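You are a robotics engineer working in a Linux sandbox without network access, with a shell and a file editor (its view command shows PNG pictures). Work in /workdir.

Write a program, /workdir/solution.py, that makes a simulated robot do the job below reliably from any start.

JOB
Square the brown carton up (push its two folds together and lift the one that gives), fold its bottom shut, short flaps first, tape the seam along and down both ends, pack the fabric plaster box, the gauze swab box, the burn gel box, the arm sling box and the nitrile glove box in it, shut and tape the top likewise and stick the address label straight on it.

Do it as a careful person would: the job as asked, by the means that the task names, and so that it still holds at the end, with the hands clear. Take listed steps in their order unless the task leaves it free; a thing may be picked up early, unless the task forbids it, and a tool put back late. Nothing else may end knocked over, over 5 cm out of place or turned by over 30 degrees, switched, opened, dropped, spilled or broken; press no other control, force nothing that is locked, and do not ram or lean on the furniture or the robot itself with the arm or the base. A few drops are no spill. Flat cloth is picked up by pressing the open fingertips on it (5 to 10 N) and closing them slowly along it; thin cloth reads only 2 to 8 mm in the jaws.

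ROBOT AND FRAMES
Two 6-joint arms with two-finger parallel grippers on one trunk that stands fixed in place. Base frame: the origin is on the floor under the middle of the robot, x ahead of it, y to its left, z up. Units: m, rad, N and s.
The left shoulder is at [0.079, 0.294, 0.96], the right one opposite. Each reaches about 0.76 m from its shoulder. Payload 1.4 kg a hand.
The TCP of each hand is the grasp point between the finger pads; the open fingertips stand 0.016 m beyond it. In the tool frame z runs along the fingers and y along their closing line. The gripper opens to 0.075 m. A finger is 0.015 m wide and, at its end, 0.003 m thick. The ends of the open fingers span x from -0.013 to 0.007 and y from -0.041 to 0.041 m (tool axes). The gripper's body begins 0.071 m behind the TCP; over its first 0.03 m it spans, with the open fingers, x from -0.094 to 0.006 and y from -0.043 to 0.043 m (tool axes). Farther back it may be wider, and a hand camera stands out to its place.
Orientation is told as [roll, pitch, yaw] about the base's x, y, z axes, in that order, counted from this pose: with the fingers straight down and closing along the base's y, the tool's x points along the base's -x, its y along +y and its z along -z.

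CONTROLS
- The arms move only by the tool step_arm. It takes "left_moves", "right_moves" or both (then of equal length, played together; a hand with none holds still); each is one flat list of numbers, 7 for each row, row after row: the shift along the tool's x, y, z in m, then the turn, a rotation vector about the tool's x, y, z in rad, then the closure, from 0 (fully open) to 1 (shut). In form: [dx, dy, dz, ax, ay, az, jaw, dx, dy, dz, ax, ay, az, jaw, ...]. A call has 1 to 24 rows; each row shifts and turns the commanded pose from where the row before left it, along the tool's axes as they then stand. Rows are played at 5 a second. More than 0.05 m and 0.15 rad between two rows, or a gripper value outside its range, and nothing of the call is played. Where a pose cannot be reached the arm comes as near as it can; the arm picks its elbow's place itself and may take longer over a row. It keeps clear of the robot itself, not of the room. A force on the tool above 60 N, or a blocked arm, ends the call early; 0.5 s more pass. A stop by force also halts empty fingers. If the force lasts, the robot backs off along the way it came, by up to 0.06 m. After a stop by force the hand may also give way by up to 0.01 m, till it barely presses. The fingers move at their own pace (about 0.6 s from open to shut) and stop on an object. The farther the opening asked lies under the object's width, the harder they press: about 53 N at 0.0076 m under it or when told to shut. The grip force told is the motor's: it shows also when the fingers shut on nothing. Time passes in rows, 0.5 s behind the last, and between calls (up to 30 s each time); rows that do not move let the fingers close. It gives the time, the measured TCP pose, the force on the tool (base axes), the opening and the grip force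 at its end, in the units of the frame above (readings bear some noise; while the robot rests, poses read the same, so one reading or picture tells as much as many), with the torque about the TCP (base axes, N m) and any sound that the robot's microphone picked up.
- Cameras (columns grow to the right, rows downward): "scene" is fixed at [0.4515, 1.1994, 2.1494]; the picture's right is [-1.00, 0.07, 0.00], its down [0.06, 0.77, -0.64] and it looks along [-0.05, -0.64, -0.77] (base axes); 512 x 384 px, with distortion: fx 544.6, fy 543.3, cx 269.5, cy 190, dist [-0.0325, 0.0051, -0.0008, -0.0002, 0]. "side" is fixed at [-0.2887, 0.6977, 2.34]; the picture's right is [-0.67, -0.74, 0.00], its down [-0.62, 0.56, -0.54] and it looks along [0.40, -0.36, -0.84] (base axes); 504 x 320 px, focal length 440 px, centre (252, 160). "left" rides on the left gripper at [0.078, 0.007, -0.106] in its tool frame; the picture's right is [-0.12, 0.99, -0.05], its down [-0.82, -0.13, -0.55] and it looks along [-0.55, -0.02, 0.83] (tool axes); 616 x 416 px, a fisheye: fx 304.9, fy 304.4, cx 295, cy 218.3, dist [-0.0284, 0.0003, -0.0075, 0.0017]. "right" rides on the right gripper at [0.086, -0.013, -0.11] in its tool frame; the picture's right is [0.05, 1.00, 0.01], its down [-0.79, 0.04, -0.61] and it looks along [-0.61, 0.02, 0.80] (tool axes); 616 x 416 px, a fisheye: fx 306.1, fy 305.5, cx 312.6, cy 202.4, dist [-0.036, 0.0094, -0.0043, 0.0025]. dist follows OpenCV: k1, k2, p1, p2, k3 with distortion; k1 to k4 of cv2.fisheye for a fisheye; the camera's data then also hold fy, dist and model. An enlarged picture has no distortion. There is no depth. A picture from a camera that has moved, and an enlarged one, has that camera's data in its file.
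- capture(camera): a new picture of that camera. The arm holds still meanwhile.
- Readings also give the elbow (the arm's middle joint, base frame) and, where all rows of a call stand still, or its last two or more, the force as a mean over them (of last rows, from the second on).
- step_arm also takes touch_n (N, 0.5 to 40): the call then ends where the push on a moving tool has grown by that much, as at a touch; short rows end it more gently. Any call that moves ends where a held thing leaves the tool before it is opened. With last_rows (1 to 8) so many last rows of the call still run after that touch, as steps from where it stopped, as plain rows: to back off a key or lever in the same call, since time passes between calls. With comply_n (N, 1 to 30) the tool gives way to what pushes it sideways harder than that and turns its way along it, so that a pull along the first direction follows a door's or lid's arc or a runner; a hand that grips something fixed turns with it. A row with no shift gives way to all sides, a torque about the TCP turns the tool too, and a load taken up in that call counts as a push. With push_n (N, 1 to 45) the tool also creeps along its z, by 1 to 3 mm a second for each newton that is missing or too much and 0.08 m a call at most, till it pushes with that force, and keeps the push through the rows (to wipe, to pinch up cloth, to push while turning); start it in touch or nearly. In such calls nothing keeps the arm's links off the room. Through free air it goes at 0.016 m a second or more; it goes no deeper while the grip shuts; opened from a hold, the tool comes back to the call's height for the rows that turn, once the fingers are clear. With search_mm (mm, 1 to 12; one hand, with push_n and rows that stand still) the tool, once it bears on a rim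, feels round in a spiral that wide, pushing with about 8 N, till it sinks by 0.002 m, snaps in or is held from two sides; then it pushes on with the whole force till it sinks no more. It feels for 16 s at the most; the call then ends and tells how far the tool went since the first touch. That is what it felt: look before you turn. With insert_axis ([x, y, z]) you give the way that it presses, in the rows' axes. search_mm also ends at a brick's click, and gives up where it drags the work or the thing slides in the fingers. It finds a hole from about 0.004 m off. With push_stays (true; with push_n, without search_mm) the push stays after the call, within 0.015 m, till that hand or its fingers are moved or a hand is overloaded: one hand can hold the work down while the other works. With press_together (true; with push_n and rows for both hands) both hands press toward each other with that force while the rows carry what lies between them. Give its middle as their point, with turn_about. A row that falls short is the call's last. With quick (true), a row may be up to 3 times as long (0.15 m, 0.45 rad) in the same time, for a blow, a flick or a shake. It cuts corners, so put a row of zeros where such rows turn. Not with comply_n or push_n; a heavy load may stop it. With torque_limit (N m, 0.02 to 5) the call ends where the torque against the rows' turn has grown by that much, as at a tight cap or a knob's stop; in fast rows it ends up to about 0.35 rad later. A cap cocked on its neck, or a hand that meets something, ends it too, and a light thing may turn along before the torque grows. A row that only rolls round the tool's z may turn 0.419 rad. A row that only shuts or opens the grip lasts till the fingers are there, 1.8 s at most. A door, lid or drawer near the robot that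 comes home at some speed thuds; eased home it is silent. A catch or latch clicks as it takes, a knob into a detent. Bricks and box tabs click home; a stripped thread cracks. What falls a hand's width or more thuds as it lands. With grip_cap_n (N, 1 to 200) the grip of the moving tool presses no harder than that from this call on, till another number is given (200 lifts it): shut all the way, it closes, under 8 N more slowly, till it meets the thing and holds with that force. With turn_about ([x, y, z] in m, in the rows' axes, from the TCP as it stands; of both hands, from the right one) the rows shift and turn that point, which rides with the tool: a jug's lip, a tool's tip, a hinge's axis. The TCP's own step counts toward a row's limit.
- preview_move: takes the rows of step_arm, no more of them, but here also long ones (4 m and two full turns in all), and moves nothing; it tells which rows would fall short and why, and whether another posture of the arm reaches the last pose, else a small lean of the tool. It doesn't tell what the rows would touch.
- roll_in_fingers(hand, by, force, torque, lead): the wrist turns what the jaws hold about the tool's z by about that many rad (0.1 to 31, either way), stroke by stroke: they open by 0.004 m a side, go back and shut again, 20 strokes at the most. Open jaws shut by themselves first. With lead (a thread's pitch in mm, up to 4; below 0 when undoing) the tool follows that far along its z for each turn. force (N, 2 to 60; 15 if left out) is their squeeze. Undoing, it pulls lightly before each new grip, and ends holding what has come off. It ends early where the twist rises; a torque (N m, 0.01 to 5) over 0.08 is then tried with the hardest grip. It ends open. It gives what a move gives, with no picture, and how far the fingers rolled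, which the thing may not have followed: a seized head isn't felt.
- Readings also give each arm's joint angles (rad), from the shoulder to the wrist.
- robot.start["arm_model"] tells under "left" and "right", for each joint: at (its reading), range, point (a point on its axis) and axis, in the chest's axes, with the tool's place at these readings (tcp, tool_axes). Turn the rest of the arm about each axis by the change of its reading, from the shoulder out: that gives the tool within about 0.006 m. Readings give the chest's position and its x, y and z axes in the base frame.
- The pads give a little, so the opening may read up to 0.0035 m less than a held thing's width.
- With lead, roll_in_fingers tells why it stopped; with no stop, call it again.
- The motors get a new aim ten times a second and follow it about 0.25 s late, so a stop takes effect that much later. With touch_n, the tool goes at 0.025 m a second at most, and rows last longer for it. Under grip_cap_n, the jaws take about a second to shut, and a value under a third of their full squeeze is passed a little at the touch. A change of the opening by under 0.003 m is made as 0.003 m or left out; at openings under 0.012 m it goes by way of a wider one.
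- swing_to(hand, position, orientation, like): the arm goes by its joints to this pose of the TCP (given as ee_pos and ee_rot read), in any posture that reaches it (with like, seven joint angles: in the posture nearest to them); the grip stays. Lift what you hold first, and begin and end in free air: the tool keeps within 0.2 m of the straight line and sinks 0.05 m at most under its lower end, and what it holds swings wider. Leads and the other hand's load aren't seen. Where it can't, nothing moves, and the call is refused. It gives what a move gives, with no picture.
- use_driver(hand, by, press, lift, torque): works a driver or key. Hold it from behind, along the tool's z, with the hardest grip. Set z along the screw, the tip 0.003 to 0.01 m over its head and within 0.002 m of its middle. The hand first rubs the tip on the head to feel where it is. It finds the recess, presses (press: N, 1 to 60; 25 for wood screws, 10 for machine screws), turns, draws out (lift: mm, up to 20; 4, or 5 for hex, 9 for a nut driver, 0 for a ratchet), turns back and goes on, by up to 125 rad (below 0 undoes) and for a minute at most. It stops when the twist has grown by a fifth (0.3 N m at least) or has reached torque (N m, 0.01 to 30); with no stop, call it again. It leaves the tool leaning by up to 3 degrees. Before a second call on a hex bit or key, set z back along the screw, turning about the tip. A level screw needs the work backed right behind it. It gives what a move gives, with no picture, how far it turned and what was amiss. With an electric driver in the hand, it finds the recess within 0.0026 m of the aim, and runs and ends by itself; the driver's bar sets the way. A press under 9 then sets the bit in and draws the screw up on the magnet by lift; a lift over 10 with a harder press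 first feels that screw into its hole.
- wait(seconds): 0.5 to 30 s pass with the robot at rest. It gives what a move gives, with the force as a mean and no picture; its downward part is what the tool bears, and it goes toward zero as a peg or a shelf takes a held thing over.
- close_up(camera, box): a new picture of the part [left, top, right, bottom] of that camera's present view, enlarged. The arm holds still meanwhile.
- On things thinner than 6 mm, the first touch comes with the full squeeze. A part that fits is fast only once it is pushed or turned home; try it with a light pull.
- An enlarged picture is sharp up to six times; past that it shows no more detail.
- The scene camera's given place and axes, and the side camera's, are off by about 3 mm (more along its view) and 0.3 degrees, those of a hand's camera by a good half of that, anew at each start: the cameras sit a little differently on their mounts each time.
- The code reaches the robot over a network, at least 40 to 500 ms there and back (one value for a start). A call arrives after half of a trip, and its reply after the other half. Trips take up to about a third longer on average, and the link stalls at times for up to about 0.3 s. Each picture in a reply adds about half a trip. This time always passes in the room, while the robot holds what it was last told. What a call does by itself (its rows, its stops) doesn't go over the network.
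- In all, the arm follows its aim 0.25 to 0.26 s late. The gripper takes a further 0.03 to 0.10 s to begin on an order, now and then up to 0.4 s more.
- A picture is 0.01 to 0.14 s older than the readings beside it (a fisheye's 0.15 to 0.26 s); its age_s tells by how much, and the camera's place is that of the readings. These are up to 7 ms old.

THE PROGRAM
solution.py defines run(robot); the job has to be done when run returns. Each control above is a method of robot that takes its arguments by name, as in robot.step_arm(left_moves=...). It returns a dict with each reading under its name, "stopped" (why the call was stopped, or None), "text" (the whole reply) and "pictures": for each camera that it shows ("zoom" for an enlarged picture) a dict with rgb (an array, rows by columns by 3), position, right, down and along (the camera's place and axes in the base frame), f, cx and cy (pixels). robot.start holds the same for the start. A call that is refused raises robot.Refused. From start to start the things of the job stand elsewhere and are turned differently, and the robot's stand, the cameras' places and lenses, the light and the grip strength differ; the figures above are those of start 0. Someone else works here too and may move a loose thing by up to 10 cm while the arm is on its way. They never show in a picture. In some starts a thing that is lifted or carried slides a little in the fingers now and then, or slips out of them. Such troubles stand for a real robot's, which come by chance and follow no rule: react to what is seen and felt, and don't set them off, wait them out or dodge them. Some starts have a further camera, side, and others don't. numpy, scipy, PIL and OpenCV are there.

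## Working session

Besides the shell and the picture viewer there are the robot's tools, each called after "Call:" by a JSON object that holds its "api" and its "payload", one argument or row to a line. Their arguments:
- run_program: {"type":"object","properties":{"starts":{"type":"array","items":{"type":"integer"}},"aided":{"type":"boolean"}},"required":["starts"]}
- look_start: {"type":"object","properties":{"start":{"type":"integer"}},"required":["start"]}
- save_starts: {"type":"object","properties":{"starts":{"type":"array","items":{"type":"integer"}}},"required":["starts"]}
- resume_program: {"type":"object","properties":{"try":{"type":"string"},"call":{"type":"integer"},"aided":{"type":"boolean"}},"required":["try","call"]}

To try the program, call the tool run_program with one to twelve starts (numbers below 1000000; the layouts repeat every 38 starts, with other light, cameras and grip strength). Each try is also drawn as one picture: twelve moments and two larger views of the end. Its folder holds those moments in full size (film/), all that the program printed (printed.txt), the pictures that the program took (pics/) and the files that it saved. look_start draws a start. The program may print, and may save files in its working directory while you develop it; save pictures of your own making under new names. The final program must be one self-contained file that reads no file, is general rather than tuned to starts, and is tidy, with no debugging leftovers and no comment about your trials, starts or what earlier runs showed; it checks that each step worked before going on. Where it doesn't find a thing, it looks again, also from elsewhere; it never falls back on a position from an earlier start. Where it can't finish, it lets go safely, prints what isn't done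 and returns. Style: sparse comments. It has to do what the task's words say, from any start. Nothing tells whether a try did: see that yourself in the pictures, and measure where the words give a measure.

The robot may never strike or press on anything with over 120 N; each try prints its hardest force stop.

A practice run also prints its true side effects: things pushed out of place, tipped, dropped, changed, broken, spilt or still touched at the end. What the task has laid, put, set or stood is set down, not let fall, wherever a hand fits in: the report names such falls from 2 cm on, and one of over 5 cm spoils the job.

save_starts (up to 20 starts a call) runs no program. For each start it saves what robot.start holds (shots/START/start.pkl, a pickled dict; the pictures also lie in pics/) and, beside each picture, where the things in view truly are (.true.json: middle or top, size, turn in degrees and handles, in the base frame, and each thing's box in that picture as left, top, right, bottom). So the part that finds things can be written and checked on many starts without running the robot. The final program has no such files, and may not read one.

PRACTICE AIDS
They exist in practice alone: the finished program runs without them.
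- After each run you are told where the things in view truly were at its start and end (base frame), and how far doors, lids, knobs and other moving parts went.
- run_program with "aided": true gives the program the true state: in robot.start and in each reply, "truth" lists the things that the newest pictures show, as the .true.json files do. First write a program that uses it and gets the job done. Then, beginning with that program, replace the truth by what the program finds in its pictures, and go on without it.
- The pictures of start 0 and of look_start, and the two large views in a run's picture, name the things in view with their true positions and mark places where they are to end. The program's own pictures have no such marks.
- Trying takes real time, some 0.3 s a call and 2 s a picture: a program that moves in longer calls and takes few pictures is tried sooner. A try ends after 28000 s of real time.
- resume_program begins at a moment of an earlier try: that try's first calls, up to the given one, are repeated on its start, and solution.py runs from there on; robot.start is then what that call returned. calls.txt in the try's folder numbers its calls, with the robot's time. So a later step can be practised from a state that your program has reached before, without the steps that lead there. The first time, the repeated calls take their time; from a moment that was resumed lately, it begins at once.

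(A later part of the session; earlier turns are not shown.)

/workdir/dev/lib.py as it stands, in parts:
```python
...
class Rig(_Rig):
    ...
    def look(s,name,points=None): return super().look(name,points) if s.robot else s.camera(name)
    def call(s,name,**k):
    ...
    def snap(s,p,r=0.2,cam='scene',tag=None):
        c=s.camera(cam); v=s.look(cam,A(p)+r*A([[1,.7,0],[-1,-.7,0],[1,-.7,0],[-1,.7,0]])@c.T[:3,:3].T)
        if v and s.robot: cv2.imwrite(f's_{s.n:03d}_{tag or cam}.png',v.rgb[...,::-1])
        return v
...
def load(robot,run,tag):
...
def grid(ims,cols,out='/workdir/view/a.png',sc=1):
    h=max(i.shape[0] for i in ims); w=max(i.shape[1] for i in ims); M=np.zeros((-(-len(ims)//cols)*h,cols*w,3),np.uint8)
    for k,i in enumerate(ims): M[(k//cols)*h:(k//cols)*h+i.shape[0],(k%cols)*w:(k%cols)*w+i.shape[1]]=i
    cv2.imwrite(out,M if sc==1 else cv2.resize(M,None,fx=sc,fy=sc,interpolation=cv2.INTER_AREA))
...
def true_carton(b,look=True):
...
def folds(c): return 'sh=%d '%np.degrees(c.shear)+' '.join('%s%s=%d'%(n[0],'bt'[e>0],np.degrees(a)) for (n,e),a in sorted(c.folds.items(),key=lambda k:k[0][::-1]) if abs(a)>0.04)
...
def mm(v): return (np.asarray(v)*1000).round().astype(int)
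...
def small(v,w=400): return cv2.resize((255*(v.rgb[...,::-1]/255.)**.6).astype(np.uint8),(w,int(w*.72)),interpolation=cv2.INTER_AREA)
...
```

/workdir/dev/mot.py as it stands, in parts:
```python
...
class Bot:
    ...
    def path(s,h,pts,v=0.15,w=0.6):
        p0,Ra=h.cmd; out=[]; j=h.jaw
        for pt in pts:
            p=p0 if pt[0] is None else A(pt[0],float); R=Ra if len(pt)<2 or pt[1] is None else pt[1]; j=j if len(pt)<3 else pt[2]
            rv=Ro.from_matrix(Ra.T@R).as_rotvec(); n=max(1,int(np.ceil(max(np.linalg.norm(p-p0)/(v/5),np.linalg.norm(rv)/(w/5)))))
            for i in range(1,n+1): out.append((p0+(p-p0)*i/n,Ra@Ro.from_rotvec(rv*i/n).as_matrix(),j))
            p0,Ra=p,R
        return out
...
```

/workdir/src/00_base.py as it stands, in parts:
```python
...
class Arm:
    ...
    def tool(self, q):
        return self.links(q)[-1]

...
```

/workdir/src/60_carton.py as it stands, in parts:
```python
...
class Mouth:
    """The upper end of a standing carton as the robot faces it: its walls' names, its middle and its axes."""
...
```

```bash
cd /workdir && cat src/20_rig.py
```

```text
# ---------------------------------------------------------------- moving

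OPEN_WIDTH = 0.075
JAW_STEP = 0.003
MOST_ROWS = 24
TIP = vec(0.005, 0, 0.016)


@dataclass
class Aim:
    """A true tool pose, the opening, and the force that a point of the tool is to exert there."""
    T: np.ndarray
    gap: float = None
    push: np.ndarray = field(default_factory=lambda: np.zeros(3))
    point: np.ndarray = field(default_factory=lambda: TIP)


class Hand(Arm):
    """An arm with its calibration, its last order and its last readings."""

    def __init__(self, name, start):
        model = start["arm_model"][name]
        super().__init__(vec(*model["point"][0][:2], model["point"][1][2]) + start["chest position"])
        self.name, self.side = name, 1 if name == "left" else -1
        self.offset, self.shift, self.flex, self.stiction = np.zeros(6), np.zeros(3), FLEX, STICTION
        self.heading, self.trim = np.zeros(6), np.zeros(6)
        self.carry()
        self.read(start)
        self.order, self.adrift = self.told, False
        self.goal = Aim(self.T, OPEN_WIDTH)
        self.lens = View(name, start["pictures"][name])
        self.mount = inv(self.told) @ self.lens.told

    def read(self, reply):
        angles = Rotation.from_euler("xyz", reply[self.name + "_ee_rot"])
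        self.told = pose(reply[self.name + "_ee_pos"] + self.shift, angles.as_matrix() @ DOWN)
        self.q = self.joints(self.told)[0]
        self.gap, self.squeeze = reply[self.name + "_gripper_width"], reply[self.name + "_finger_force"]

    def carry(self, thing=None, hold=pose()):
        """Note what the hand holds, and the tool's pose in that thing's frame."""
        self.thing, self.hold = thing, hold
        self.held = placed(inv(hold), thing.balls()) if thing else np.zeros((0, 4))
        self.load = (thing.mass if thing else 0.0, inv(hold)[:3, 3])

    @property
    def busy(self):
        return bool(self.thing or self.goal.push.any() or self.gap > 0.0015 and self.squeeze > 2)

    @property
    def emptied(self):
        return bool(self.thing) and (self.squeeze < 1 or self.gap < self.thing.least_gap)

    @property
    def strain(self):
        """Joint torques from outside, as the joints' lag behind their order shows them."""
        return (self.q - self.joints(self.order)[0] + self.heading * self.stiction) * STIFFNESS

    @property
    def true_q(self):
        return self.q + self.offset + self.flex * (self.own_weight(self.q) + self.strain)

    @property
    def T(self):
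        return self.tool(self.true_q)

    def balls(self, q, gap=None):
        shoulder, elbow, pitch, _, _, tcp = self.links(q)
        tool = np.vstack([tool_balls(self.gap if gap is None else gap), self.held])
        return np.concatenate([placed(T, part) for T, part in zip((tcp, shoulder, elbow, pitch), (tool, *LIMBS))], axis=-2)

    def clearance(self, q, obstacles, gap=None, enough=0.05):
        balls = self.balls(q, gap)
        tool, shoulder = balls[:, 2:2 * len(FINGER) + len(PALM):4], inv(self.links(q)[0])
        own = OWN_ARM.distance(tool[..., :3] @ shoulder[:, :3, :3].mT + shoulder[:, None, :3, 3]) - tool[..., 3]
        return np.minimum(clearance(balls, obstacles, enough), own.min(axis=1))

    def obstacle(self, T=None, gap=None):
        balls = self.balls(self.true_q if T is None else self.joints(T)[0], gap)
        return Cluster(balls[(balls[:, 3] > 0.009) | (np.arange(len(balls)) % 3 == 0)])

    def weight(self, q):
        return self.torques(q, self.load[1], -9.81 * self.load[0] * Z)

    def weigh(self, centre):
        """The mass that hangs at a point of the tool."""
        per_kilo = self.torques(self.q, centre, -9.81 * Z) / (STICTION * STIFFNESS)
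        return per_kilo @ (self.strain / (STICTION * STIFFNESS)) / (per_kilo @ per_kilo)

    def levers(self, point):
        return np.column_stack([self.torques(self.q, point, axis) for axis in (X, Y, Z)])

    def felt(self, point=TIP):
        """The force on a point of the tool, without the load's weight."""
        trust = 1 / (STICTION * STIFFNESS)
        return np.linalg.lstsq(self.levers(point) * trust[:, None], (self.strain - self.weight(self.q)) * trust)[0]

    @property
    def miss(self):
        return at(self.goal.T, self.goal.point) - at(self.T, self.goal.point)

    def lacking(self):
        """The force that would take the tool's point to its goal."""
        levers = self.levers(self.goal.point)
        return np.linalg.solve(levers.T / STIFFNESS @ levers + np.eye(3) / 1500, self.miss)

    def orders(self, aims):
        """Poses to command so that the soft, sticky joints reach the aims."""
        out, last = [], self.joints(self.goal.T)[0]
        for goal in aims:
            q = self.joints(goal.T)[0]
            self.heading = np.clip(self.heading + (q - last) / 0.003, -1, 1)
            outside = self.weight(q) - self.torques(q, goal.point, goal.push)
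            motor = q - self.offset - self.flex * (self.own_weight(q) + outside)
            motor += self.heading * self.stiction + self.trim - outside / STIFFNESS
            out.append(self.tool(np.clip(motor, LOW + 0.004, HIGH - 0.004)))
            last = q
        return out

    def row(self, order, goal):
        step = inv(self.order) @ order
        self.order, self.goal = order, goal
        return [*step[:3, 3], *log(step[:3, :3]), np.clip(1 - goal.gap / OPEN_WIDTH, 0, 1)]

    def halt(self, gap):
        """After a stop, the measured pose is the commanded one."""
        self.order, self.heading, self.adrift = self.told, np.zeros(6), True
        self.goal = Aim(self.T, gap)


def rows_of(start, aims, counts):
    """Aims for single rows: so many for each leg of the way."""
    out = []
    for goal, count in zip(aims, counts):
        goal = replace(goal, gap=start.gap if goal.gap is None else goal.gap)
        for share in np.arange(1, count + 1) / count:
            out.append(replace(goal, T=between(start.T, goal.T, share),
                               push=start.push + share * (goal.push - start.push)))
        start = goal
    return out


class Rig:
    """The robot, moved in true coordinates."""

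    def __init__(self, robot):
        self.robot, self.heard = robot, ""
        self.left, self.right = self.hands = [Hand(name, robot.start) for name in ("left", "right")]
        self.fixed = {name: View(name, data) for name, data in robot.start["pictures"].items()
                      if name in ("scene", "side")}
        grey = np.vstack([hand.balls(hand.q) for hand in self.hands])
        grey = grey[grey[:, 3] > 0.009, :3]
        for view in (*self.fixed.values(), self.left.lens, self.right.lens):
            if view.sees(grey).sum() > 10:
                view.cast = np.median(view.tones_at(view.pixels(grey[view.sees(grey)])), axis=0) * (0, 1, 1)

    def other(self, hand):
        return self.right if hand is self.left else self.left

    def call(self, name, **arguments):
        reply = getattr(self.robot, name)(**arguments)
        for hand in self.hands:
            if hand.name + "_ee_pos" in reply:
                hand.read(reply)
        self.heard += " " + str(reply.get("heard", ""))
        return reply

    def hears(self, sound):
        """Whether the sound came since this was last asked."""
        heard, self.heard = self.heard, ""
        return sound in heard

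    def move(self, ways, speed=0.15, spin=0.55, rest=0, **options):
        """Move hands along their lists of aims, leg by leg together."""
        ways = {hand: [a if isinstance(a, Aim) else Aim(a) for a in way] for hand, way in ways.items()}
        legs = max(map(len, ways.values()))
        counts = np.ones(legs + rest, int)
        for hand, way in ways.items():
            way += way[-1:] * (len(counts) - len(way))
            for k, (a, b) in enumerate(zip([hand.goal] + way, way)):
                far, angle = apart(a.T, b.T)
                counts[k] = max(counts[k], np.ceil(5 * max(far / speed, angle / spin, norm(b.push - a.push) / 8) - 1e-6))
        rows = {hand: rows_of(hand.goal, way, counts) for hand, way in ways.items()}
        orders = {hand: hand.orders(rows[hand]) for hand in ways}
        steps = []
        for k in range(counts.sum()):
            spans = {hand: (orders[hand][k - 1] if k else hand.order, orders[hand][k]) for hand in ways}
            parts = int(max(np.max(vec(*apart(*span)) / (0.049, 0.148)) for span in spans.values())) + 1
            steps += [{hand: (between(*spans[hand], (i + 1) / parts), rows[hand][k]) for hand in ways}
                      for i in range(parts)]
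        for first in range(0, len(steps), MOST_ROWS):
            played = self.play(steps[first:first + MOST_ROWS], options)
            for hand in ways:
                if hand.emptied:
                    raise Failed("the %s has slipped out of the fingers" % hand.thing.name)
            if played is not None:
                return self.move({hand: [step[hand][1] for step in steps[first + played:]] for hand in ways}, speed, spin, **options)

    def play(self, steps, options):
        """Send rows. A row that falls short is the last one. After a false alarm, returns how many were played whole."""
        steps = [{hand: (hand.order, hand.goal) for hand in steps[0]}] + steps
        gripped = {hand: hand.gap for hand in steps[0] if hand.goal.gap == 0 and hand.gap > 0.001}
        moves = {hand.name + "_moves": [float(x) for step in steps[1:] for x in hand.row(*step[hand])] for hand in steps[0]}
        reply = self.call("step_arm", **moves, **options)
        for name, row, short in re.findall(r"(left|right) hand out of reach\D*(\d+)(?:.*short by ([\d.]+) m)?", reply["text"]):
            for hand, (order, goal) in steps[int(row)].items():
                if hand.name == name:
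                    last, before = steps[int(row) - 1][hand]
                    share = min(1, float(short or 0) / (apart(order, last)[0] + 1e-6))
                    hand.order, hand.goal = between(order, last, share), replace(goal, T=between(goal.T, before.T, share))
                    hand.adrift = True
                elif hand.order is steps[-1][hand][0]:
                    hand.order, hand.goal = order, goal
        if reply["stopped"]:
            k = np.argmin([sum(np.dot(apart(hand.T, goal.T), (1, 0.1)) + abs(hand.gap - goal.gap) for hand, (_, goal) in step.items())
                           for step in steps])
            for hand, (_, goal) in steps[k].items():
                hand.halt(goal.gap)
            if "held thing" not in reply["stopped"] or any(hand.gap < 0.6 * gap for hand, gap in gripped.items()):
                raise Failed("a move was stopped: %s" % reply["stopped"])
            return min(k, len(steps) - 2)
        if any(apart(hand.order, order)[0] > 0.012 for hand, (order, _) in steps[-1].items()):
            raise Balked("a pose was out of reach")
        return None

    def go(self, hand, *aims, **how):
        self.move({hand: aims}, **how)

    def lead(self, ways, most=6.0, sliding=False, speed=0.05):
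        """Move against a resistance, leg by leg, making up the force that lacks; when sliding, only across the push."""
        extra = {hand: np.zeros(3) for hand in ways}
        for aims in zip(*ways.values()):
            for hand, goal in zip(ways, aims):
                extra[hand] -= sliding * unit(goal.push) * (extra[hand] @ unit(goal.push))
                extra[hand] *= most / max(norm(extra[hand]), most)
            self.move({hand: [replace(goal, push=goal.push + extra[hand])] for hand, goal in zip(ways, aims)}, speed)
            for hand in ways:
                extra[hand] += 0.8 * hand.lacking()

    def grip(self, hand, gap, force=200):
        if gap > hand.gap:
            self.go(hand, replace(hand.goal, gap=gap), rest=1)
        self.go(hand, replace(hand.goal, gap=gap), rest=3 if force == 200 else 7, grip_cap_n=force)
        return hand.gap

    def grip_gently(self, hand, width):
        """Close on something frail by one least step of the jaws, from ever nearer, till it is held. A capped grip overshoots."""
        end = width - 0.0005
        for enough in np.linspace(3.4, 2.4, 7):
            self.go(hand, *[replace(hand.goal, gap=end + more) for more in (0.015, 0.015, JAW_STEP)], rest=2)
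            end = hand.gap - JAW_STEP
            self.go(hand, replace(hand.goal, gap=end + 0.0008), rest=2)
            if hand.squeeze > enough:
                return hand.gap
            end -= (4.6 - hand.squeeze) / 3500
        return 0.0

    def settle(self, hand, within=0.0015, point=TIP):
        """Take out what is left of the error, in free air."""
        for _ in range(3):
            if not within < norm(at(hand.T, point) - at(hand.goal.T, point)) < 0.018:
                break
            miss = hand.joints(hand.goal.T)[0] - hand.true_q
            short = miss * hand.heading > 0
            hand.trim += np.clip(miss, -0.05, 0.05) * (short | (np.abs(miss) > hand.stiction))
            hand.heading = np.where(~short & (np.abs(miss) > 0.003), 0.6 * np.sign(miss), hand.heading)
            self.go(hand, hand.goal, rest=1)

    def swing(self, hand, T):
        """Go by the joints; this also makes the commanded pose known again."""
        hand.trim = np.zeros(6)
        goal = Aim(T, hand.goal.gap)
        order = hand.orders([goal])[0]
        angles = Rotation.from_matrix(order[:3, :3] @ DOWN).as_euler("xyz")
        try:
            reply = self.call("swing_to", hand=hand.name, position=(order[:3, 3] - hand.shift).tolist(),
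                              orientation=angles.tolist())
        except self.robot.Refused:
            return False
        if reply["stopped"]:
            hand.halt(goal.gap)
            return False
        hand.order, hand.goal, hand.adrift = order, goal, False
        return True

    def camera(self, name):
        """The named camera's lens at its present, true pose."""
        for hand in self.hands:
            hand.lens.T = hand.T @ hand.mount
        camera = self.fixed.get(name) or getattr(self, name).lens
        camera.arms = [hand.obstacle() for hand in self.hands]
        return camera

    def look(self, name, points=None):
        """A whole picture, or an enlarged one of the part that holds the points (None if out of view)."""
        camera = self.camera(name)
        if points is None:
            view = View(name, self.call("capture", camera=name)["pictures"][name])
        else:
            pixels = camera.pixels(points)
            low, high = np.maximum(pixels.min(axis=0) - 3, 0), np.minimum(pixels.max(axis=0) + 3, camera.size)
            if np.any(high - low < 12):
                return None
            try:
                reply = self.call("close_up", camera=name, box=[int(x) for x in (*low, *high)])
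            except self.robot.Refused:
                return None
            view = View(name, reply["pictures"]["zoom"])
        view.T, view.cast, view.arms = camera.T, camera.cast, camera.arms
        return view
```

View /workdir/view/a.png

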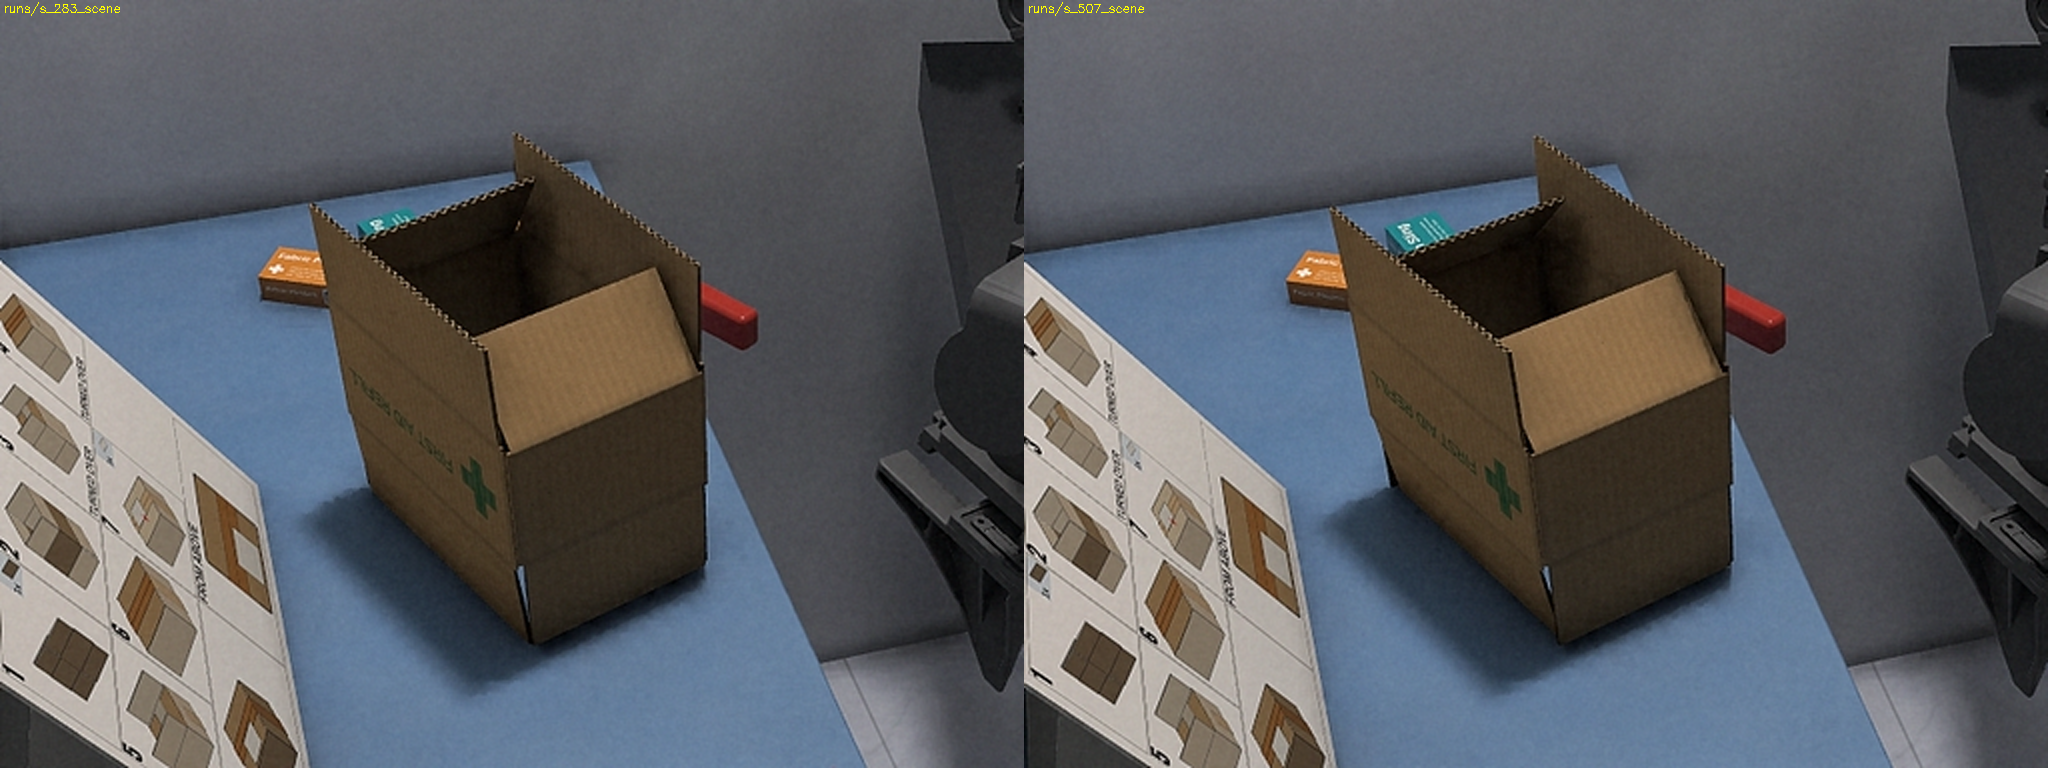

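```bash
cd /workdir && cat dev/main.py | head -150; sed -n 1,200p dev/lib.py | grep -n "^def \|^class "
```

```text
from lib import *
import lib
TN={'tape gun':'red tape gun','label feeder':'address label'}
LAST=[]
lib.DEBUG=lambda w,views,thing,found,support,share: LAST.append((views,thing,found,support,share))
def err(a,c):
    d=mm((a.T-c.T)[:3,3]); r=np.degrees(log(a.T[:3,:3]@c.T[:3,:3].T)).round().astype(int)
    return '%d,%d,%d/%d'%(*d,r[2])+('(%d,%d)'%tuple(r[:2]) if np.abs(r[:2]).max()>1 else '')
_glance=Bench.glance
def glance(s,*guesses,spread=None,**kw):
    b=s.rig; b.fresh=[]; KEEP[0]=1; LAST.clear(); t0=time.process_time()
    r=_glance(s,*guesses,spread=spread,**kw); KEEP[0]=0
    views,_,f,sup,sh=next((x for x in LAST if x[2] is r),LAST[-1]); txt=''
    if isinstance(f,Carton):
        txt=folds(f)
        if sum(n.endswith('flap') for n in set(b.fresh))>=2:
            c=true_carton(b,False); txt+=' ERR '+err(f,c)+' sh%d '%np.degrees(c.shear)+' '.join('%s%s=%d'%(n[0],'bt'[e>0],np.degrees(a)) for (n,e),a in c.folds.items() if abs(a-f.folds.get((n,e),0))>.09 and any(n in x and ('top' if e>0 else 'bottom') in x for x in b.fresh))
    elif TN.get(f.name,f.name) in b.fresh:
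        t=b.T[TN.get(f.name,f.name)]; txt='ERR %s/%d tilt%s'%(mm(f.T[:3,3]-t['centre']),np.degrees(wrap(yaw_of(f.T[:,0])-rad(t['yaw']),FLAT)),t.get('tilt'))
    say(b.n,'SEE' if r else 'MISS',f.name[:7],callers().replace('find:','').split('<',1)[-1] if 'find:' in callers()[:5] else callers().rsplit('<',1)[0],''.join(v.name[:2] for v in views),'%d/%d'%(sup*100,sh*100),'d',err(f,guesses[0]),txt)
    os.makedirs('fit',exist_ok=True)
    if views: grid([overlay(v,f.shape(),360,s.others(f)) for v in views],4,'fit/%d.jpg'%b.n); pickle.dump(([lean(v) for v in views],guesses,spread,s.others(f),f),open('fit/%d.pkl'%b.n,'wb'))
    return r
_gauge=Bench.gauge
def gauge(s,fl):
    b=s.rig; b.fresh=[]; KEEP[0]=1; r=_gauge(s,fl); KEEP[0]=0
    say(b.n,'GAUGE',callers().split('<')[0],*['%s%s=%d(%s)'%(n[0],'bt'[e>0],np.degrees(a),''.join('%d%s'%(t['now'],'?'*(t['name'] not in b.fresh)) for k,t in b.T.items() if k.startswith(n) and k.endswith('flap') and ('top' in k)==(e>0))) for (n,e),a in zip(fl,r)]); return r
Bench.gauge=gauge
def lean(v):
    import copy; v=copy.copy(v); v.__dict__.pop('tones',None); return v
Bench.glance=glance
_let=lib.let_go
def let_go(b,w):
    e=sys.exception(); say(b.n,'TROUBLE',e,where(e)); print(' ',b.n,where(e)[:70]); b.snap(w.carton.T[:3,3],.35); _let(b,w)
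lib.let_go=let_go
_roll=Strip.roll
def roll(s,*a): n=s.rig.n; ok=_roll(s,*a); say(s.rig.n,'roll',a[0],ok,s.rig.n-n,'calls off',mm(s.off)); return ok
Strip.roll=roll
def main(robot,resume=None,upto=99):
    t0=time.time(); words='survey'; k0=0
    try:
        if resume: k0=resume[1]; b,w,lay=load(robot,resume[0],str(k0))
        else:
            b=Rig(robot); views,P=survey(b); b.save('cal'); pickle.dump(([lean(v) for v in views],P),open('views.pkl','wb')); w=Bench(b,views,P); del views; LAST.clear()
        if k0==0: persist(b,w,lambda:bring_within_reach(b,w)); lay=Layout(b,w)
        say('layout',*[gs(T) for T in (lay.folding[-1],lay.taping[-1],lay.folding[1],lay.taping[1],lay.rest)])
        for k,(words,step) in list(enumerate(steps_of(b,w,lay)))[k0:]:
            b.save(str(k),w,lay); say('== %d %s call %d t=%d real %d cpu %d'%(k,words,b.n,b.t,time.time()-t0,time.process_time()),*NOTES); NOTES.clear()
            if k>=upto: break
            persist(b,w,step)
        import resource; print('DONE',b.n,'calls',round(time.time()-t0),'s',resource.getrusage(0).ru_maxrss>>10,'MB')
    except Failed as e: print('FAILED',words,b.n,e,where(e)); say('FAILED',e,where(e),tried(),*NOTES)
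_move=Rig.move
SQ={}
def move(s,ways,*a,**k):
    r=_move(s,ways,*a,**k); f=sys._getframe(1); q=f.f_locals.get('self')
    if isinstance(q,Squeeze) and len(ways)==2:
        name=f.f_back.f_code.co_name if f.f_code.co_name=='move' else f.f_code.co_name
        P=[at(h.T,tip_corner(h)) for h in s.hands]
        if name=='plant': SQ['z']=[p[2] for p in P]
        F=q.stages[0].folds_at(); ac=np.cross(Z,q.along)
        say(s.n,'SQ',name,*['%s gap %.1f h %.1f ac %.0f F %.1f,%.1f |'%(h.name[0],1e3*h.side*(f_-p)@q.along,1e3*(p[2]-z+2*TIP_THICKNESS*-h.side*q.axes[h][0][2,1]),1e3*(p-f_)@ac,h.felt(tip_corner(h))@q.along,h.felt(tip_corner(h))[2]) for h,p,f_,z in zip(s.hands,P,F,SQ['z'])],'table %.1f %.1f'%tuple(1e3*(z-2*TIP_THICKNESS*-h.side*q.axes[h][0][2,1]-q.bench.table) for h,z in zip(s.hands,SQ['z'])) if name=='plant' else 'dist %.1f'%(1e3*(norm(P[0]-P[1])-norm(F[0]-F[1]))))
    return r
Rig.move=move
6:def say(*a):
8:def callers(f=None):
14:def where(e):
17:class Rig(_Rig):
81:def load(robot,run,tag):
92:def tpose(t): return pose(t['centre'],turn(Z,rad(t['yaw'])))
93:def wire(im,v,T,size,col=(0,255,255),sc=1):
99:def grid(ims,cols,out='/workdir/view/a.png',sc=1):
103:def ortho(v,T,x0,x1,y0,y1,res=0.0005,step=0.02):
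114:def true_carton(b,look=True):
139:def folds(c): return 'sh=%d '%np.degrees(c.shear)+' '.join('%s%s=%d'%(n[0],'bt'[e>0],np.degrees(a)) for (n,e),a in sorted(c.folds.items(),key=lambda k:k[0][::-1]) if abs(a)>0.04)
140:def draw_balls(v,balls,gam=0.55):
147:def trace(p,r=0.3,cams=('scene',),fn=None,rows=24,w=320,after=0,most=99):
149:def untrace(cols=5):
152:def mm(v): return (np.asarray(v)*1000).round().astype(int)
153:def cstate(b):
155:def here(): return int(os.getcwd().split('start')[-1])
156:def why(h,way,obs,gap=None):
163:def look_from(b,h,eye,p,obs):
168:def small(v,w=400): return cv2.resize((255*(v.rgb[...,::-1]/255.)**.6).astype(np.uint8),(w,int(w*.72)),interpolation=cv2.INTER_AREA)
169:def overlay(v,parts,w=400,hid=(),gam=.6):
175:def fix_cast(b,views=()):
185:class Fake: pass
186:class IdealBench(Bench):
200:def gs(T): return '%d,%d,%d'%(*(T[:2,3]*100).round(),round(np.degrees(yaw_of(T[:,0]))))
```

```bash
cd /workdir && sed -n 1,200p dev/lib.py
```

```text
import glob, os, pickle, time, sys, json
for _f in sorted(glob.glob('/workdir/src/[0-9]*.py')): exec(compile(open(_f).read(),_f,'exec'))
np.set_printoptions(precision=3,suppress=True,linewidth=200)
A=np.array; NOTES=[]; KEEP=[0]
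import warnings; warnings.filterwarnings('ignore','Optimal rotation')
def say(*a):
    with open('log.txt','a') as f: print(*a,file=f)
def callers(f=None):
    f=f or sys._getframe(1); out=[]
    while f:
        if '/src/' in f.f_code.co_filename and '20_' not in f.f_code.co_filename and '90_' not in f.f_code.co_filename: out.append('%s:%d'%(f.f_code.co_name,f.f_lineno))
        f=f.f_back
    return '<'.join(out[:3])
def where(e):
    import traceback; return '<'.join('%s:%d'%(t.name,t.lineno) for t in traceback.extract_tb(e.__traceback__)[::-1] if '/src/' in t.filename and t.name not in('feasible','move','go','<lambda>'))
_Rig=Rig
class Rig(_Rig):
    def __init__(s,robot):
        s.n=0; s.T={}; s.fresh=[]; s.t=0; s.take(robot.start); super().__init__(robot)
    def take(s,r):
        s.t=r.get('t',s.t)
        if r.get('truth'):
            s.fresh=s.fresh*KEEP[0]+[t['name'] for t in r['truth']]
            s.T.update({t['name'].replace('brown carton ',''):t for t in r['truth']})
        for k in r:
            if 'heard' in k and r[k]!='rip': say(s.n,'SOUND',r[k])
    def look(s,name,points=None): return super().look(name,points) if s.robot else s.camera(name)
    def call(s,name,**k):
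        if s.robot is None:
            s.n+=1
            for h in s.hands:
                if name=='swing_to' and k['hand']==h.name: h.order=pose(k['position']+h.shift,Rotation.from_euler('xyz',k['orientation']).as_matrix()@DOWN)
                if h.name+'_moves' in k: h.gap=max((1-k[h.name+'_moves'][-1])*OPEN_WIDTH,h.thing.size[1] if isinstance(h.thing,(Box,Gun)) else 0); h.squeeze=5*bool(h.thing)
            s.heard='rip snap'; return {'stopped':None,'text':''}
        try: r=super().call(name,**k)
        except s.robot.Refused as e: say(s.n,'refused',name,e); raise
        s.n+=1; s.take(r)
        s.line=[s.n,name,callers(),r.get('heard') or '']+[l for l in r.get('text','').split('\n') if name=='step_arm' and not l.startswith(('left_','right_','t:','chest','heard','truth')) and 'joints allow' not in l and not l.startswith('stops so')]
        if s.line[4:]: say(s.n,'TEXT',callers(),*[l.replace('out of reach, approached as far as the arm can','OOR')[:170] for l in s.line[4:]])
        if name!='step_arm': s.who()
        if 't' in r: s.last={a:b for a,b in r.items() if a not in('pictures','truth')}
        if r['stopped']: say(s.n,'stopped',r['stopped'],callers())
        if TR and name=='step_arm' and s.n>=TR['after']:
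            n=s.n; txt=TR['fn']() if TR['fn'] else ''
            for cam in TR['cams']:
                c=s.camera(cam); p=TR['p']() if callable(TR['p']) else TR['p']
                v=s.look(cam,A(p)+TR['r']*A([[1,.7,0],[-1,-.7,0],[1,-.7,0],[-1,.7,0]])@c.T[:3,:3].T) if cam in s.fixed else s.look(cam)
                im=cv2.resize((255*(v.rgb[...,::-1]/255.)**.7).astype(np.uint8),(TR['w'],TR['w']*3//4),interpolation=cv2.INTER_AREA); cv2.putText(im,str(n),(2,12),0,.45,(0,255,255),1); TR['ims'].append(im)
            if txt: print(n,txt)
            globals()['MOST_ROWS']=TR['rows']
            if len(TR['ims'])>=TR['most']: untrace(); raise Failed('trace done')
        return r
    def move(s,ways,*a_,**k):
        for h,w in ways.items():
            q,m=h.joints(A([a.T if isinstance(a,Aim) else a for a in w]))
            if m.min()<-0.005: NOTES.append('limit %s %s J%d %.2f'%(h.name[0],callers(),np.minimum(q-LOW,HIGH-q)[m.argmin()].argmin()+1,m.min()))
        try: super().move(ways,*a_,**k); s.ideal()
        finally: s.robot and s.who(*ways)
    def who(s,*hs):
        with open('who.txt','a') as f: print(*s.line,*['%s%s g%.1f F%s e%s'%(h.name[0],mm(h.T[:3,3]),h.gap*1000,h.felt(h.goal.point).round(1),mm(h.miss)) for h in hs],file=f)
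    def grip(s,h,gap,force=200):
        g=super().grip(h,gap,force); f=sys._getframe(1)
        return g if s.robot else CARD if f.f_code.co_name=='pinch_card' else f.f_locals['thing'].size[1] if f.f_code.co_name=='take' else g
    def grip_gently(s,h,w):
        if not s.robot: s.grip(h,w); return w
        n=s.n; g=super().grip_gently(h,w); say(s.n,'GENTLE est %.1f got %.1f %.1fN tries %d'%(w*1e3,g*1e3,h.squeeze,(s.n-n)/2)); return g
    def swing(s,h,T): r=super().swing(h,T); s.ideal(); return r
    def ideal(s):
        for h in s.hands*(s.robot is None):
            q=h.joints(h.goal.T)[0]; h.q=h.joints(h.order)[0]-h.heading*h.stiction+(h.weight(q)-h.torques(q,h.goal.point,h.goal.push))/STIFFNESS; h.told=h.tool(h.q)
    def snap(s,p,r=0.2,cam='scene',tag=None):
        c=s.camera(cam); v=s.look(cam,A(p)+r*A([[1,.7,0],[-1,-.7,0],[1,-.7,0],[-1,.7,0]])@c.T[:3,:3].T)
        if v and s.robot: cv2.imwrite(f's_{s.n:03d}_{tag or cam}.png',v.rgb[...,::-1])
        return v
    def ang(s):
        return ' '.join(''.join(w[0] for w in n.split()[:2])+'=%d'%t['now'] for n,t in sorted(s.T.items()) if 'now' in t and t['name'] in s.fresh)
    def save(s,tag,*more):
        if s.robot is None: return
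        rb=s.robot; s.robot=None; pickle.dump((s,*more),open(f'ck_{tag}.pkl','wb')); s.robot=rb
Bench.slack=0.
def load(robot,run,tag):
    o=pickle.load(open(glob.glob(f'/workdir/runs/{run}*/ck_{tag}.pkl')[0],'rb')); o[0].robot=robot; o[0].heard=''
    if robot: o[0].take(robot.start)
    for h in o[0].hands: h.__dict__.setdefault('held',np.zeros((0,4)))
    if not hasattr(h,'park'): choose_parking(o[0],[])
    fix_cast(o[0])
    if len(o)>1:
        o[1].__dict__.setdefault('taped',set()); o[1].__dict__.setdefault('lost',set()); z=o[1].zones
        o[1].__dict__.setdefault('homes',{GUN.name:o[2].home} if len(o)>2 and hasattr(o[2],'home') else {})
        if isinstance(z,list): o[1].zones={u:[b for a,b in z if a==u] for u,_ in z}
    return o if len(o)>1 else o[0]
def tpose(t): return pose(t['centre'],turn(Z,rad(t['yaw'])))
def wire(im,v,T,size,col=(0,255,255),sc=1):
    c=A(list(product((-.5,.5),repeat=3)))
    for i in range(8):
        for j in range(i):
            if np.abs(c[i]-c[j]).sum()==1:
                uv=v.pixels(at(T,np.linspace(c[i],c[j],6)*size)); cv2.polylines(im,[(((uv+.5)*sc-.5)*8).astype(np.int32)],False,col,1,cv2.LINE_AA,3)
def grid(ims,cols,out='/workdir/view/a.png',sc=1):
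    h=max(i.shape[0] for i in ims); w=max(i.shape[1] for i in ims); M=np.zeros((-(-len(ims)//cols)*h,cols*w,3),np.uint8)
    for k,i in enumerate(ims): M[(k//cols)*h:(k//cols)*h+i.shape[0],(k%cols)*w:(k%cols)*w+i.shape[1]]=i
    cv2.imwrite(out,M if sc==1 else cv2.resize(M,None,fx=sc,fy=sc,interpolation=cv2.INTER_AREA))
def ortho(v,T,x0,x1,y0,y1,res=0.0005,step=0.02):
    xs=np.arange(x0,x1,res); ys=np.arange(y1,y0,-res); P=np.stack([*np.meshgrid(xs,ys),np.zeros((len(ys),len(xs)))],-1)
    uv=v.pixels(at(T,P)).astype(np.float32); im=cv2.remap(v.rgb[...,::-1],uv[...,0],uv[...,1],cv2.INTER_LINEAR)
    im=(255*(im/255.)**0.6).astype(np.uint8)
    if step:
        for x in np.arange(np.ceil(x0/step),x1/step)*step:
            cv2.putText(im,'%d'%round(x*1000),(int((x-x0)/res)-10,10),0,0.35,(0,255,255),1)
            for y in np.arange(np.ceil(y0/step),y1/step)*step: cv2.circle(im,(round((x-x0)/res),round((y1-y)/res)),1,(0,255,255),-1)
        for y in np.arange(np.ceil(y0/step),y1/step)*step: cv2.putText(im,'%d'%round(y*1000),(0,int((y1-y)/res)+4),0,0.35,(0,255,255),1)
    return im
BOXN=['fabric plaster box','gauze swab box','burn gel box','arm sling box','nitrile glove box']
def true_carton(b,look=True):
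    P={}
    if look and b.robot is None: return b.lastc
    if look:
        p=getattr(b,'lastc',None); p=A(b.T['brown carton']['centre']) if p is None else p.T[:3,3]
        for cam in b.fixed:
            b.fresh=[]; b.look(cam,p+0.25*A([[1,.7,0],[-1,-.7,0],[1,-.7,0],[-1,.7,0]])@b.fixed[cam].T[:3,:3].T); P.update({n:t for n,t in b.T.items() if t['name'] in b.fresh})
        for cam in (*b.fixed,'left','right'):
            if sum(n.endswith('flap') for n in P)<3: b.fresh=[]; b.look(cam); P.update({n:t for n,t in b.T.items() if t['name'] in b.fresh})
        if sum(n.endswith('flap') for n in P)<2: print('  no truth'); return b.lastc
    else: P={n:t for n,t in b.T.items() if t['name'] in b.fresh}
    sh=[t['now'] if n[0]!='b' else 180-t['now'] for n,t in P.items() if n.endswith('wall')]
    c=Carton(np.eye(4),rad(sh[0]) if sh else np.pi/2); a=[];w=[]
    for n,t in b.T.items():
        if n.endswith('flap'): c.folds[n.split()[0],TOP if 'top' in n else BOTTOM]=rad(t['now'])
    for n,t in P.items():
        if n=='brown carton': a.append(c.wall('front')[0][:3,3]); w.append(t['centre'])
        elif n.endswith('wall'): a.append(c.wall(n.split()[0])[0][:3,3]); w.append(t['centre'])
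        elif n.endswith('flap'):
            F=c.flap(n.split()[0],TOP if 'top' in n else BOTTOM)[0]; a+=[F[:3,3],at(F,(0,0,FLAP/2))]; w+=[t['pivot'],t['centre']]
    a,w=A(a),A(w); Rm,e=Rotation.align_vectors(w-w.mean(0),a-a.mean(0)); Rm=Rm.as_matrix()
    c.T=pose(w.mean(0)-Rm@a.mean(0),Rm)
    if e/np.sqrt(len(a))>0.002: say('  true_carton resid %.3f'%(e/np.sqrt(len(a))))
    b.lastc=c
    return c
def folds(c): return 'sh=%d '%np.degrees(c.shear)+' '.join('%s%s=%d'%(n[0],'bt'[e>0],np.degrees(a)) for (n,e),a in sorted(c.folds.items(),key=lambda k:k[0][::-1]) if abs(a)>0.04)
def draw_balls(v,balls,gam=0.55):
    im=(255*(v.rgb[...,::-1]/255.)**gam).astype(np.uint8); m=np.zeros(im.shape[:2],np.uint8)
    for p in balls:
        d=(p[:3]-v.T[:3,3])@v.T[:3,2]
        if d>0.03: cv2.circle(m,tuple((v.pixels(p[:3])*8).astype(int)),int(8*v.f[0]*p[3]/d),1,-1,8,3)
    cv2.drawContours(im,cv2.findContours(m,cv2.RETR_EXTERNAL,1)[0],-1,(0,255,255),1); return im
TR={}
def trace(p,r=0.3,cams=('scene',),fn=None,rows=24,w=320,after=0,most=99):
    TR.update(p=p,r=r,cams=cams,fn=fn,w=w,after=after,rows=rows,most=most); TR.setdefault('ims',[]); globals()['MOST_ROWS']=24 if after else rows
def untrace(cols=5):
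    if TR.get('ims'): grid(TR['ims'],cols); grid(TR['ims'],cols,'trace.png')
    TR.clear(); globals()['MOST_ROWS']=24
def mm(v): return (np.asarray(v)*1000).round().astype(int)
def cstate(b):
    c=true_carton(b); return '%s c%s x%s z%s L%s R%s'%(folds(c),mm(c.T[:3,3]),c.T[:3,0].round(2),c.T[:3,2].round(2),b.left.felt().round(1),b.right.felt().round(1))
def here(): return int(os.getcwd().split('start')[-1])
def why(h,way,obs,gap=None):
    out=[]
    for k,T in enumerate(way):
        o=obs[k] if isinstance(obs[0],list) else obs
        q,m=h.joints(T); B=h.balls(q,gap); d=[(x.distance(B[:,:3])-B[:,3]) for x in o]; i=int(np.argmin([x.min() for x in d]))
        out.append('z%s J%d:%.2f o%d/b%d:%d'%(T[:3,2].round(1),np.minimum(q-LOW,HIGH-q).argmin()+1,m,i,d[i].argmin(),d[i].min()*1000))
    print(h.name,' | '.join(out))
def look_from(b,h,eye,p,obs):
    cams=pose(eye,aim(p-eye,Z)@turn(Z,np.arange(24)*np.pi/12)); T=cams@inv(h.mount)
    cost=unease(h,T,obs+TRUNK+[b.other(h).obstacle()],None)
    if cost.min()<100: travel(b,h,T[cost.argmin()],obs); return True
    print('  cannot look from',eye)
def small(v,w=400): return cv2.resize((255*(v.rgb[...,::-1]/255.)**.6).astype(np.uint8),(w,int(w*.72)),interpolation=cv2.INTER_AREA)
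def overlay(v,parts,w=400,hid=(),gam=.6):
    sc=w/v.rgb.shape[1]; im=cv2.resize((255*(v.rgb[...,::-1]/255.)**gam).astype(np.uint8),None,fx=sc,fy=sc,interpolation=cv2.INTER_AREA)
    if parts:
        e=np.vstack([p.edges() for p in parts])[:,:3]; e=e[v.sees(e,[*parts,*hid])]
        for u in v.pixels(e): cv2.circle(im,tuple((((u+.5)*sc-.5)*8).astype(int)),8,(0,255,255),-1,cv2.LINE_AA,3)
    return im
def fix_cast(b,views=()):
    for n in (*b.fixed,'left','right'):
        c=b.fixed.get(n) or getattr(b,n).lens
        if not hasattr(c,'cast'):
            c.cast=np.zeros(3); c.arms=[]; T=c.T; c.T=c.told
            g=np.vstack([h.balls(h.joints(h.lens.told@inv(h.mount))[0],.075) for h in b.hands]); g=g[g[:,3]>.009,:3]
            c.cast=np.median(c.tones_at(c.pixels(g[c.sees(g)])),0)*(0,1,1); c.T=T
        for v in views:
            if v.name==n: v.cast=c.cast
DEBUG=None
class Fake: pass
class IdealBench(Bench):
    def __init__(s,st,jitter=None):
        d=pickle.load(open('/workdir/dev/benches.pkl','rb'))[st]; r=Fake(); r.start=pickle.load(open(f'/workdir/shots/{st}/start.pkl','rb')); s.rig=Rig(r); s.rig.robot=None
        J=np.eye(4) if jitter is None else jitter
        s.homes={}; s.lost=set(); s.things={}; s.zones={}; s.packed={}; s.table=d['table']; s.set_table(replace(TABLE,T=J@d['top']))
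        for t in [Carton(np.eye(4),rad(2)),LEAFLET,FEEDER,GUN,*BOXES]:
            T,size=d['things'][t.name]; t=replace(t,T=J@T)
            s.note(replace(t,coloured=[Block(pose(),size)]) if isinstance(t,Box) else t)
        for h in s.rig.hands: s.rig.swing(h,h.park)
    def peek(s,t): return []
    def glance(s,t,*a,**k): return None if t.name==FEEDER.name and any(h.thing for h in s.rig.hands) else t
    def seek(s,t,*a,spread=None): return s.note(t)
    def review(s): pass
    def gauge(s,fl): return [s.carton.folds.get(f,0) for f in fl]
def gs(T): return '%d,%d,%d'%(*(T[:2,3]*100).round(),round(np.degrees(yaw_of(T[:,0]))))
```

```bash
cd /workdir && cat > solution.py <<'E'
import os,sys
for k in ("OMP_NUM_THREADS","OPENBLAS_NUM_THREADS"): os.environ[k]="1"
sys.path.insert(0,"/workdir/dev")
from main import *
def run(robot):
    b,w,lay=load(robot,'137_start254','5')
    b.call('wait',seconds=0.5)
    p=Mouth(w.carton).middle
    ims=[]
    for cam in b.fixed:
        v=b.snap(p,0.17,cam); ims.append(small(v,700))
    for cam in ('left','right'): ims.append(small(b.look(cam),700))
    grid(ims,2)
    c=true_carton(b); print(folds(c), mm(p), w.table)
    m=Mouth(c)
    for h in b.hands:
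        print(h.name, h.told[:3,:3].T@np.c_[m.along,m.out,Z])
        for y in (-.03,.03): print(mm((at(h.tool(h.q+h.offset),(0,y,0.016))-m.middle)@np.c_[m.along,m.out,Z]))
E
```

```text
(no output)
```

Call:
{"api": "resume_program", "payload": {
  "try": "137_start254",
  "call": 271,
  "aided": true
}}

```text
start 254: the program ran to its end; ended at 457 s after 7 calls; force stops 0; side effects: rc carton left bottom is still touched; rc carton right bottom is still touched; picture: runs/138_start254/film.png
truly, at the start (base frame, m): brown carton middle [0.501, 0.252, 0.735], turned -82.0 degrees; fabric plaster box middle [0.548, -0.244, 0.744], turned -94.0 degrees; brown carton inside top [0.457, 0.245, 0.811], turned -82.0 degrees; gauze swab box middle [0.281, 0.517, 0.75], turned 73.0 degrees; burn gel box middle [0.292, 0.386, 0.746], turned -72.0 degrees; arm sling box middle [0.759, -0.255, 0.746], turned -61.0 degrees; nitrile glove box middle [0.384, 0.437, 0.747], turned -130.0 degrees; address label middle [0.552, 0.501, 0.807], turned -81.0 degrees; brown carton back bottom flap middle [0.433, 0.091, 0.743], turned to 0.0 degrees (shut 90.0, open 0.0); brown carton left bottom flap middle [0.412, 0.275, 0.741], turned to 0.0 degrees (shut 90.0, open 0.0); brown carton front bottom flap middle [0.413, 0.24, 0.735], turned to 0.0 degrees (shut 90.0, open 0.0); brown carton left wall middle [0.496, 0.287, 0.741], turned to 2.0 degrees (shut 90.0, open 0.0); brown carton back wall middle [0.521, 0.103, 0.743], turned to 178.0 degrees (shut 90.0, open 0.0); label feeder middle [0.587, 0.506, 0.77], turned -81.0 degrees; brown carton left top flap middle [0.58, 0.298, 0.741], turned to 0.0 degrees (shut 90.0, open 0.0); red tape gun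 middle [0.573, -0.06, 0.761], turned -42.0 degrees
truly, at the end (base frame, m): brown carton middle [0.58, 0.114, 0.856], turned 127.0 degrees; fabric plaster box middle [0.694, -0.253, 0.744], turned 165.0 degrees; brown carton inside top [0.519, 0.067, 0.901], turned 127.0 degrees; gauze swab box middle [0.281, 0.517, 0.75], turned 73.0 degrees; burn gel box middle [0.292, 0.386, 0.746], turned -72.0 degrees; arm sling box middle [0.623, -0.295, 0.746], turned -60.0 degrees; nitrile glove box middle [0.384, 0.437, 0.747], turned -130.0 degrees; address label middle [0.552, 0.501, 0.807], turned -81.0 degrees; brown carton left bottom flap middle [0.565, 0.013, 0.924], turned to 57.2 degrees (shut 90.0, open 0.0); brown carton right bottom flap middle [0.464, 0.133, 0.918], turned to 67.4 degrees (shut 90.0, open 0.0); brown carton back bottom flap middle [0.443, 0.03, 0.945], turned to -10.7 degrees (shut 90.0, open 0.0); brown carton front bottom flap middle [0.583, 0.117, 0.945], turned to -6.0 degrees (shut 90.0, open 0.0); brown carton back wall middle [0.448, 0.034, 0.857], turned to 96.5 degrees (shut 90.0, open 0.0); brown carton left wall middle [0.582, -0.015, 0.856], turned to 83.5 degrees (shut 90.0, open 0.0); brown carton right wall middle [0.446, 0.163, 0.856], turned to 83.5 degrees (shut 90.0, open 0.0); brown carton left top flap middle [0.581, -0.015, 0.771], turned to 0.0 degrees (shut 90.0, open 0.0)
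truly, parts that move: brown carton back bottom flap turns from 90 (shut) to 0 (open) degrees: 0 at the start, -10.7 to 0 on the way, -10.7 at the end; brown carton left bottom flap turns from 90 (shut) to 0 (open) degrees: 0 at the start, 0 to 57.2 on the way, 57.2 at the end; brown carton front bottom flap turns from 90 (shut) to 0 (open) degrees: 0 at the start, -6 to 0 on the way, -6 at the end; brown carton left wall turns from 90 (shut) to 0 (open) degrees: 2 at the start, 2 to 135 on the way, 83.5 at the end; brown carton back wall turns from 90 (shut) to 0 (open) degrees: 178 at the start, 45 to 178 on the way, 96.5 at the end; brown carton left top flap turns from 90 (shut) to 0 (open) degrees: 0 at the start, 0 to 0 on the way, 0 at the end; brown carton back top flap turns from 90 (shut) to 0 (open) degrees: 0 at the start, -14 to 0.1 on the way, -14 at the end; brown carton front top flap turns from 90 (shut) to 0 (open) degrees: 0 at the start, 0 to 16.1 on the way, 16.1 at the end
sh=83 bb=-10 fb=-6 lb=57 rb=67 bt=-14 ft=16 [493  61 910] 0.7314058313629147
left [[-0.055 -0.973 -0.225]
 [ 0.9    0.05  -0.433]
 [-0.433  0.226 -0.873]]
[  0 -19  42]
[ 55 -14  20]
right [[ 0.013 -0.778 -0.628]
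 [ 0.981 -0.112  0.159]
 [ 0.194  0.618 -0.762]]
[-72 -11  24]
[-13 -20  35]
```

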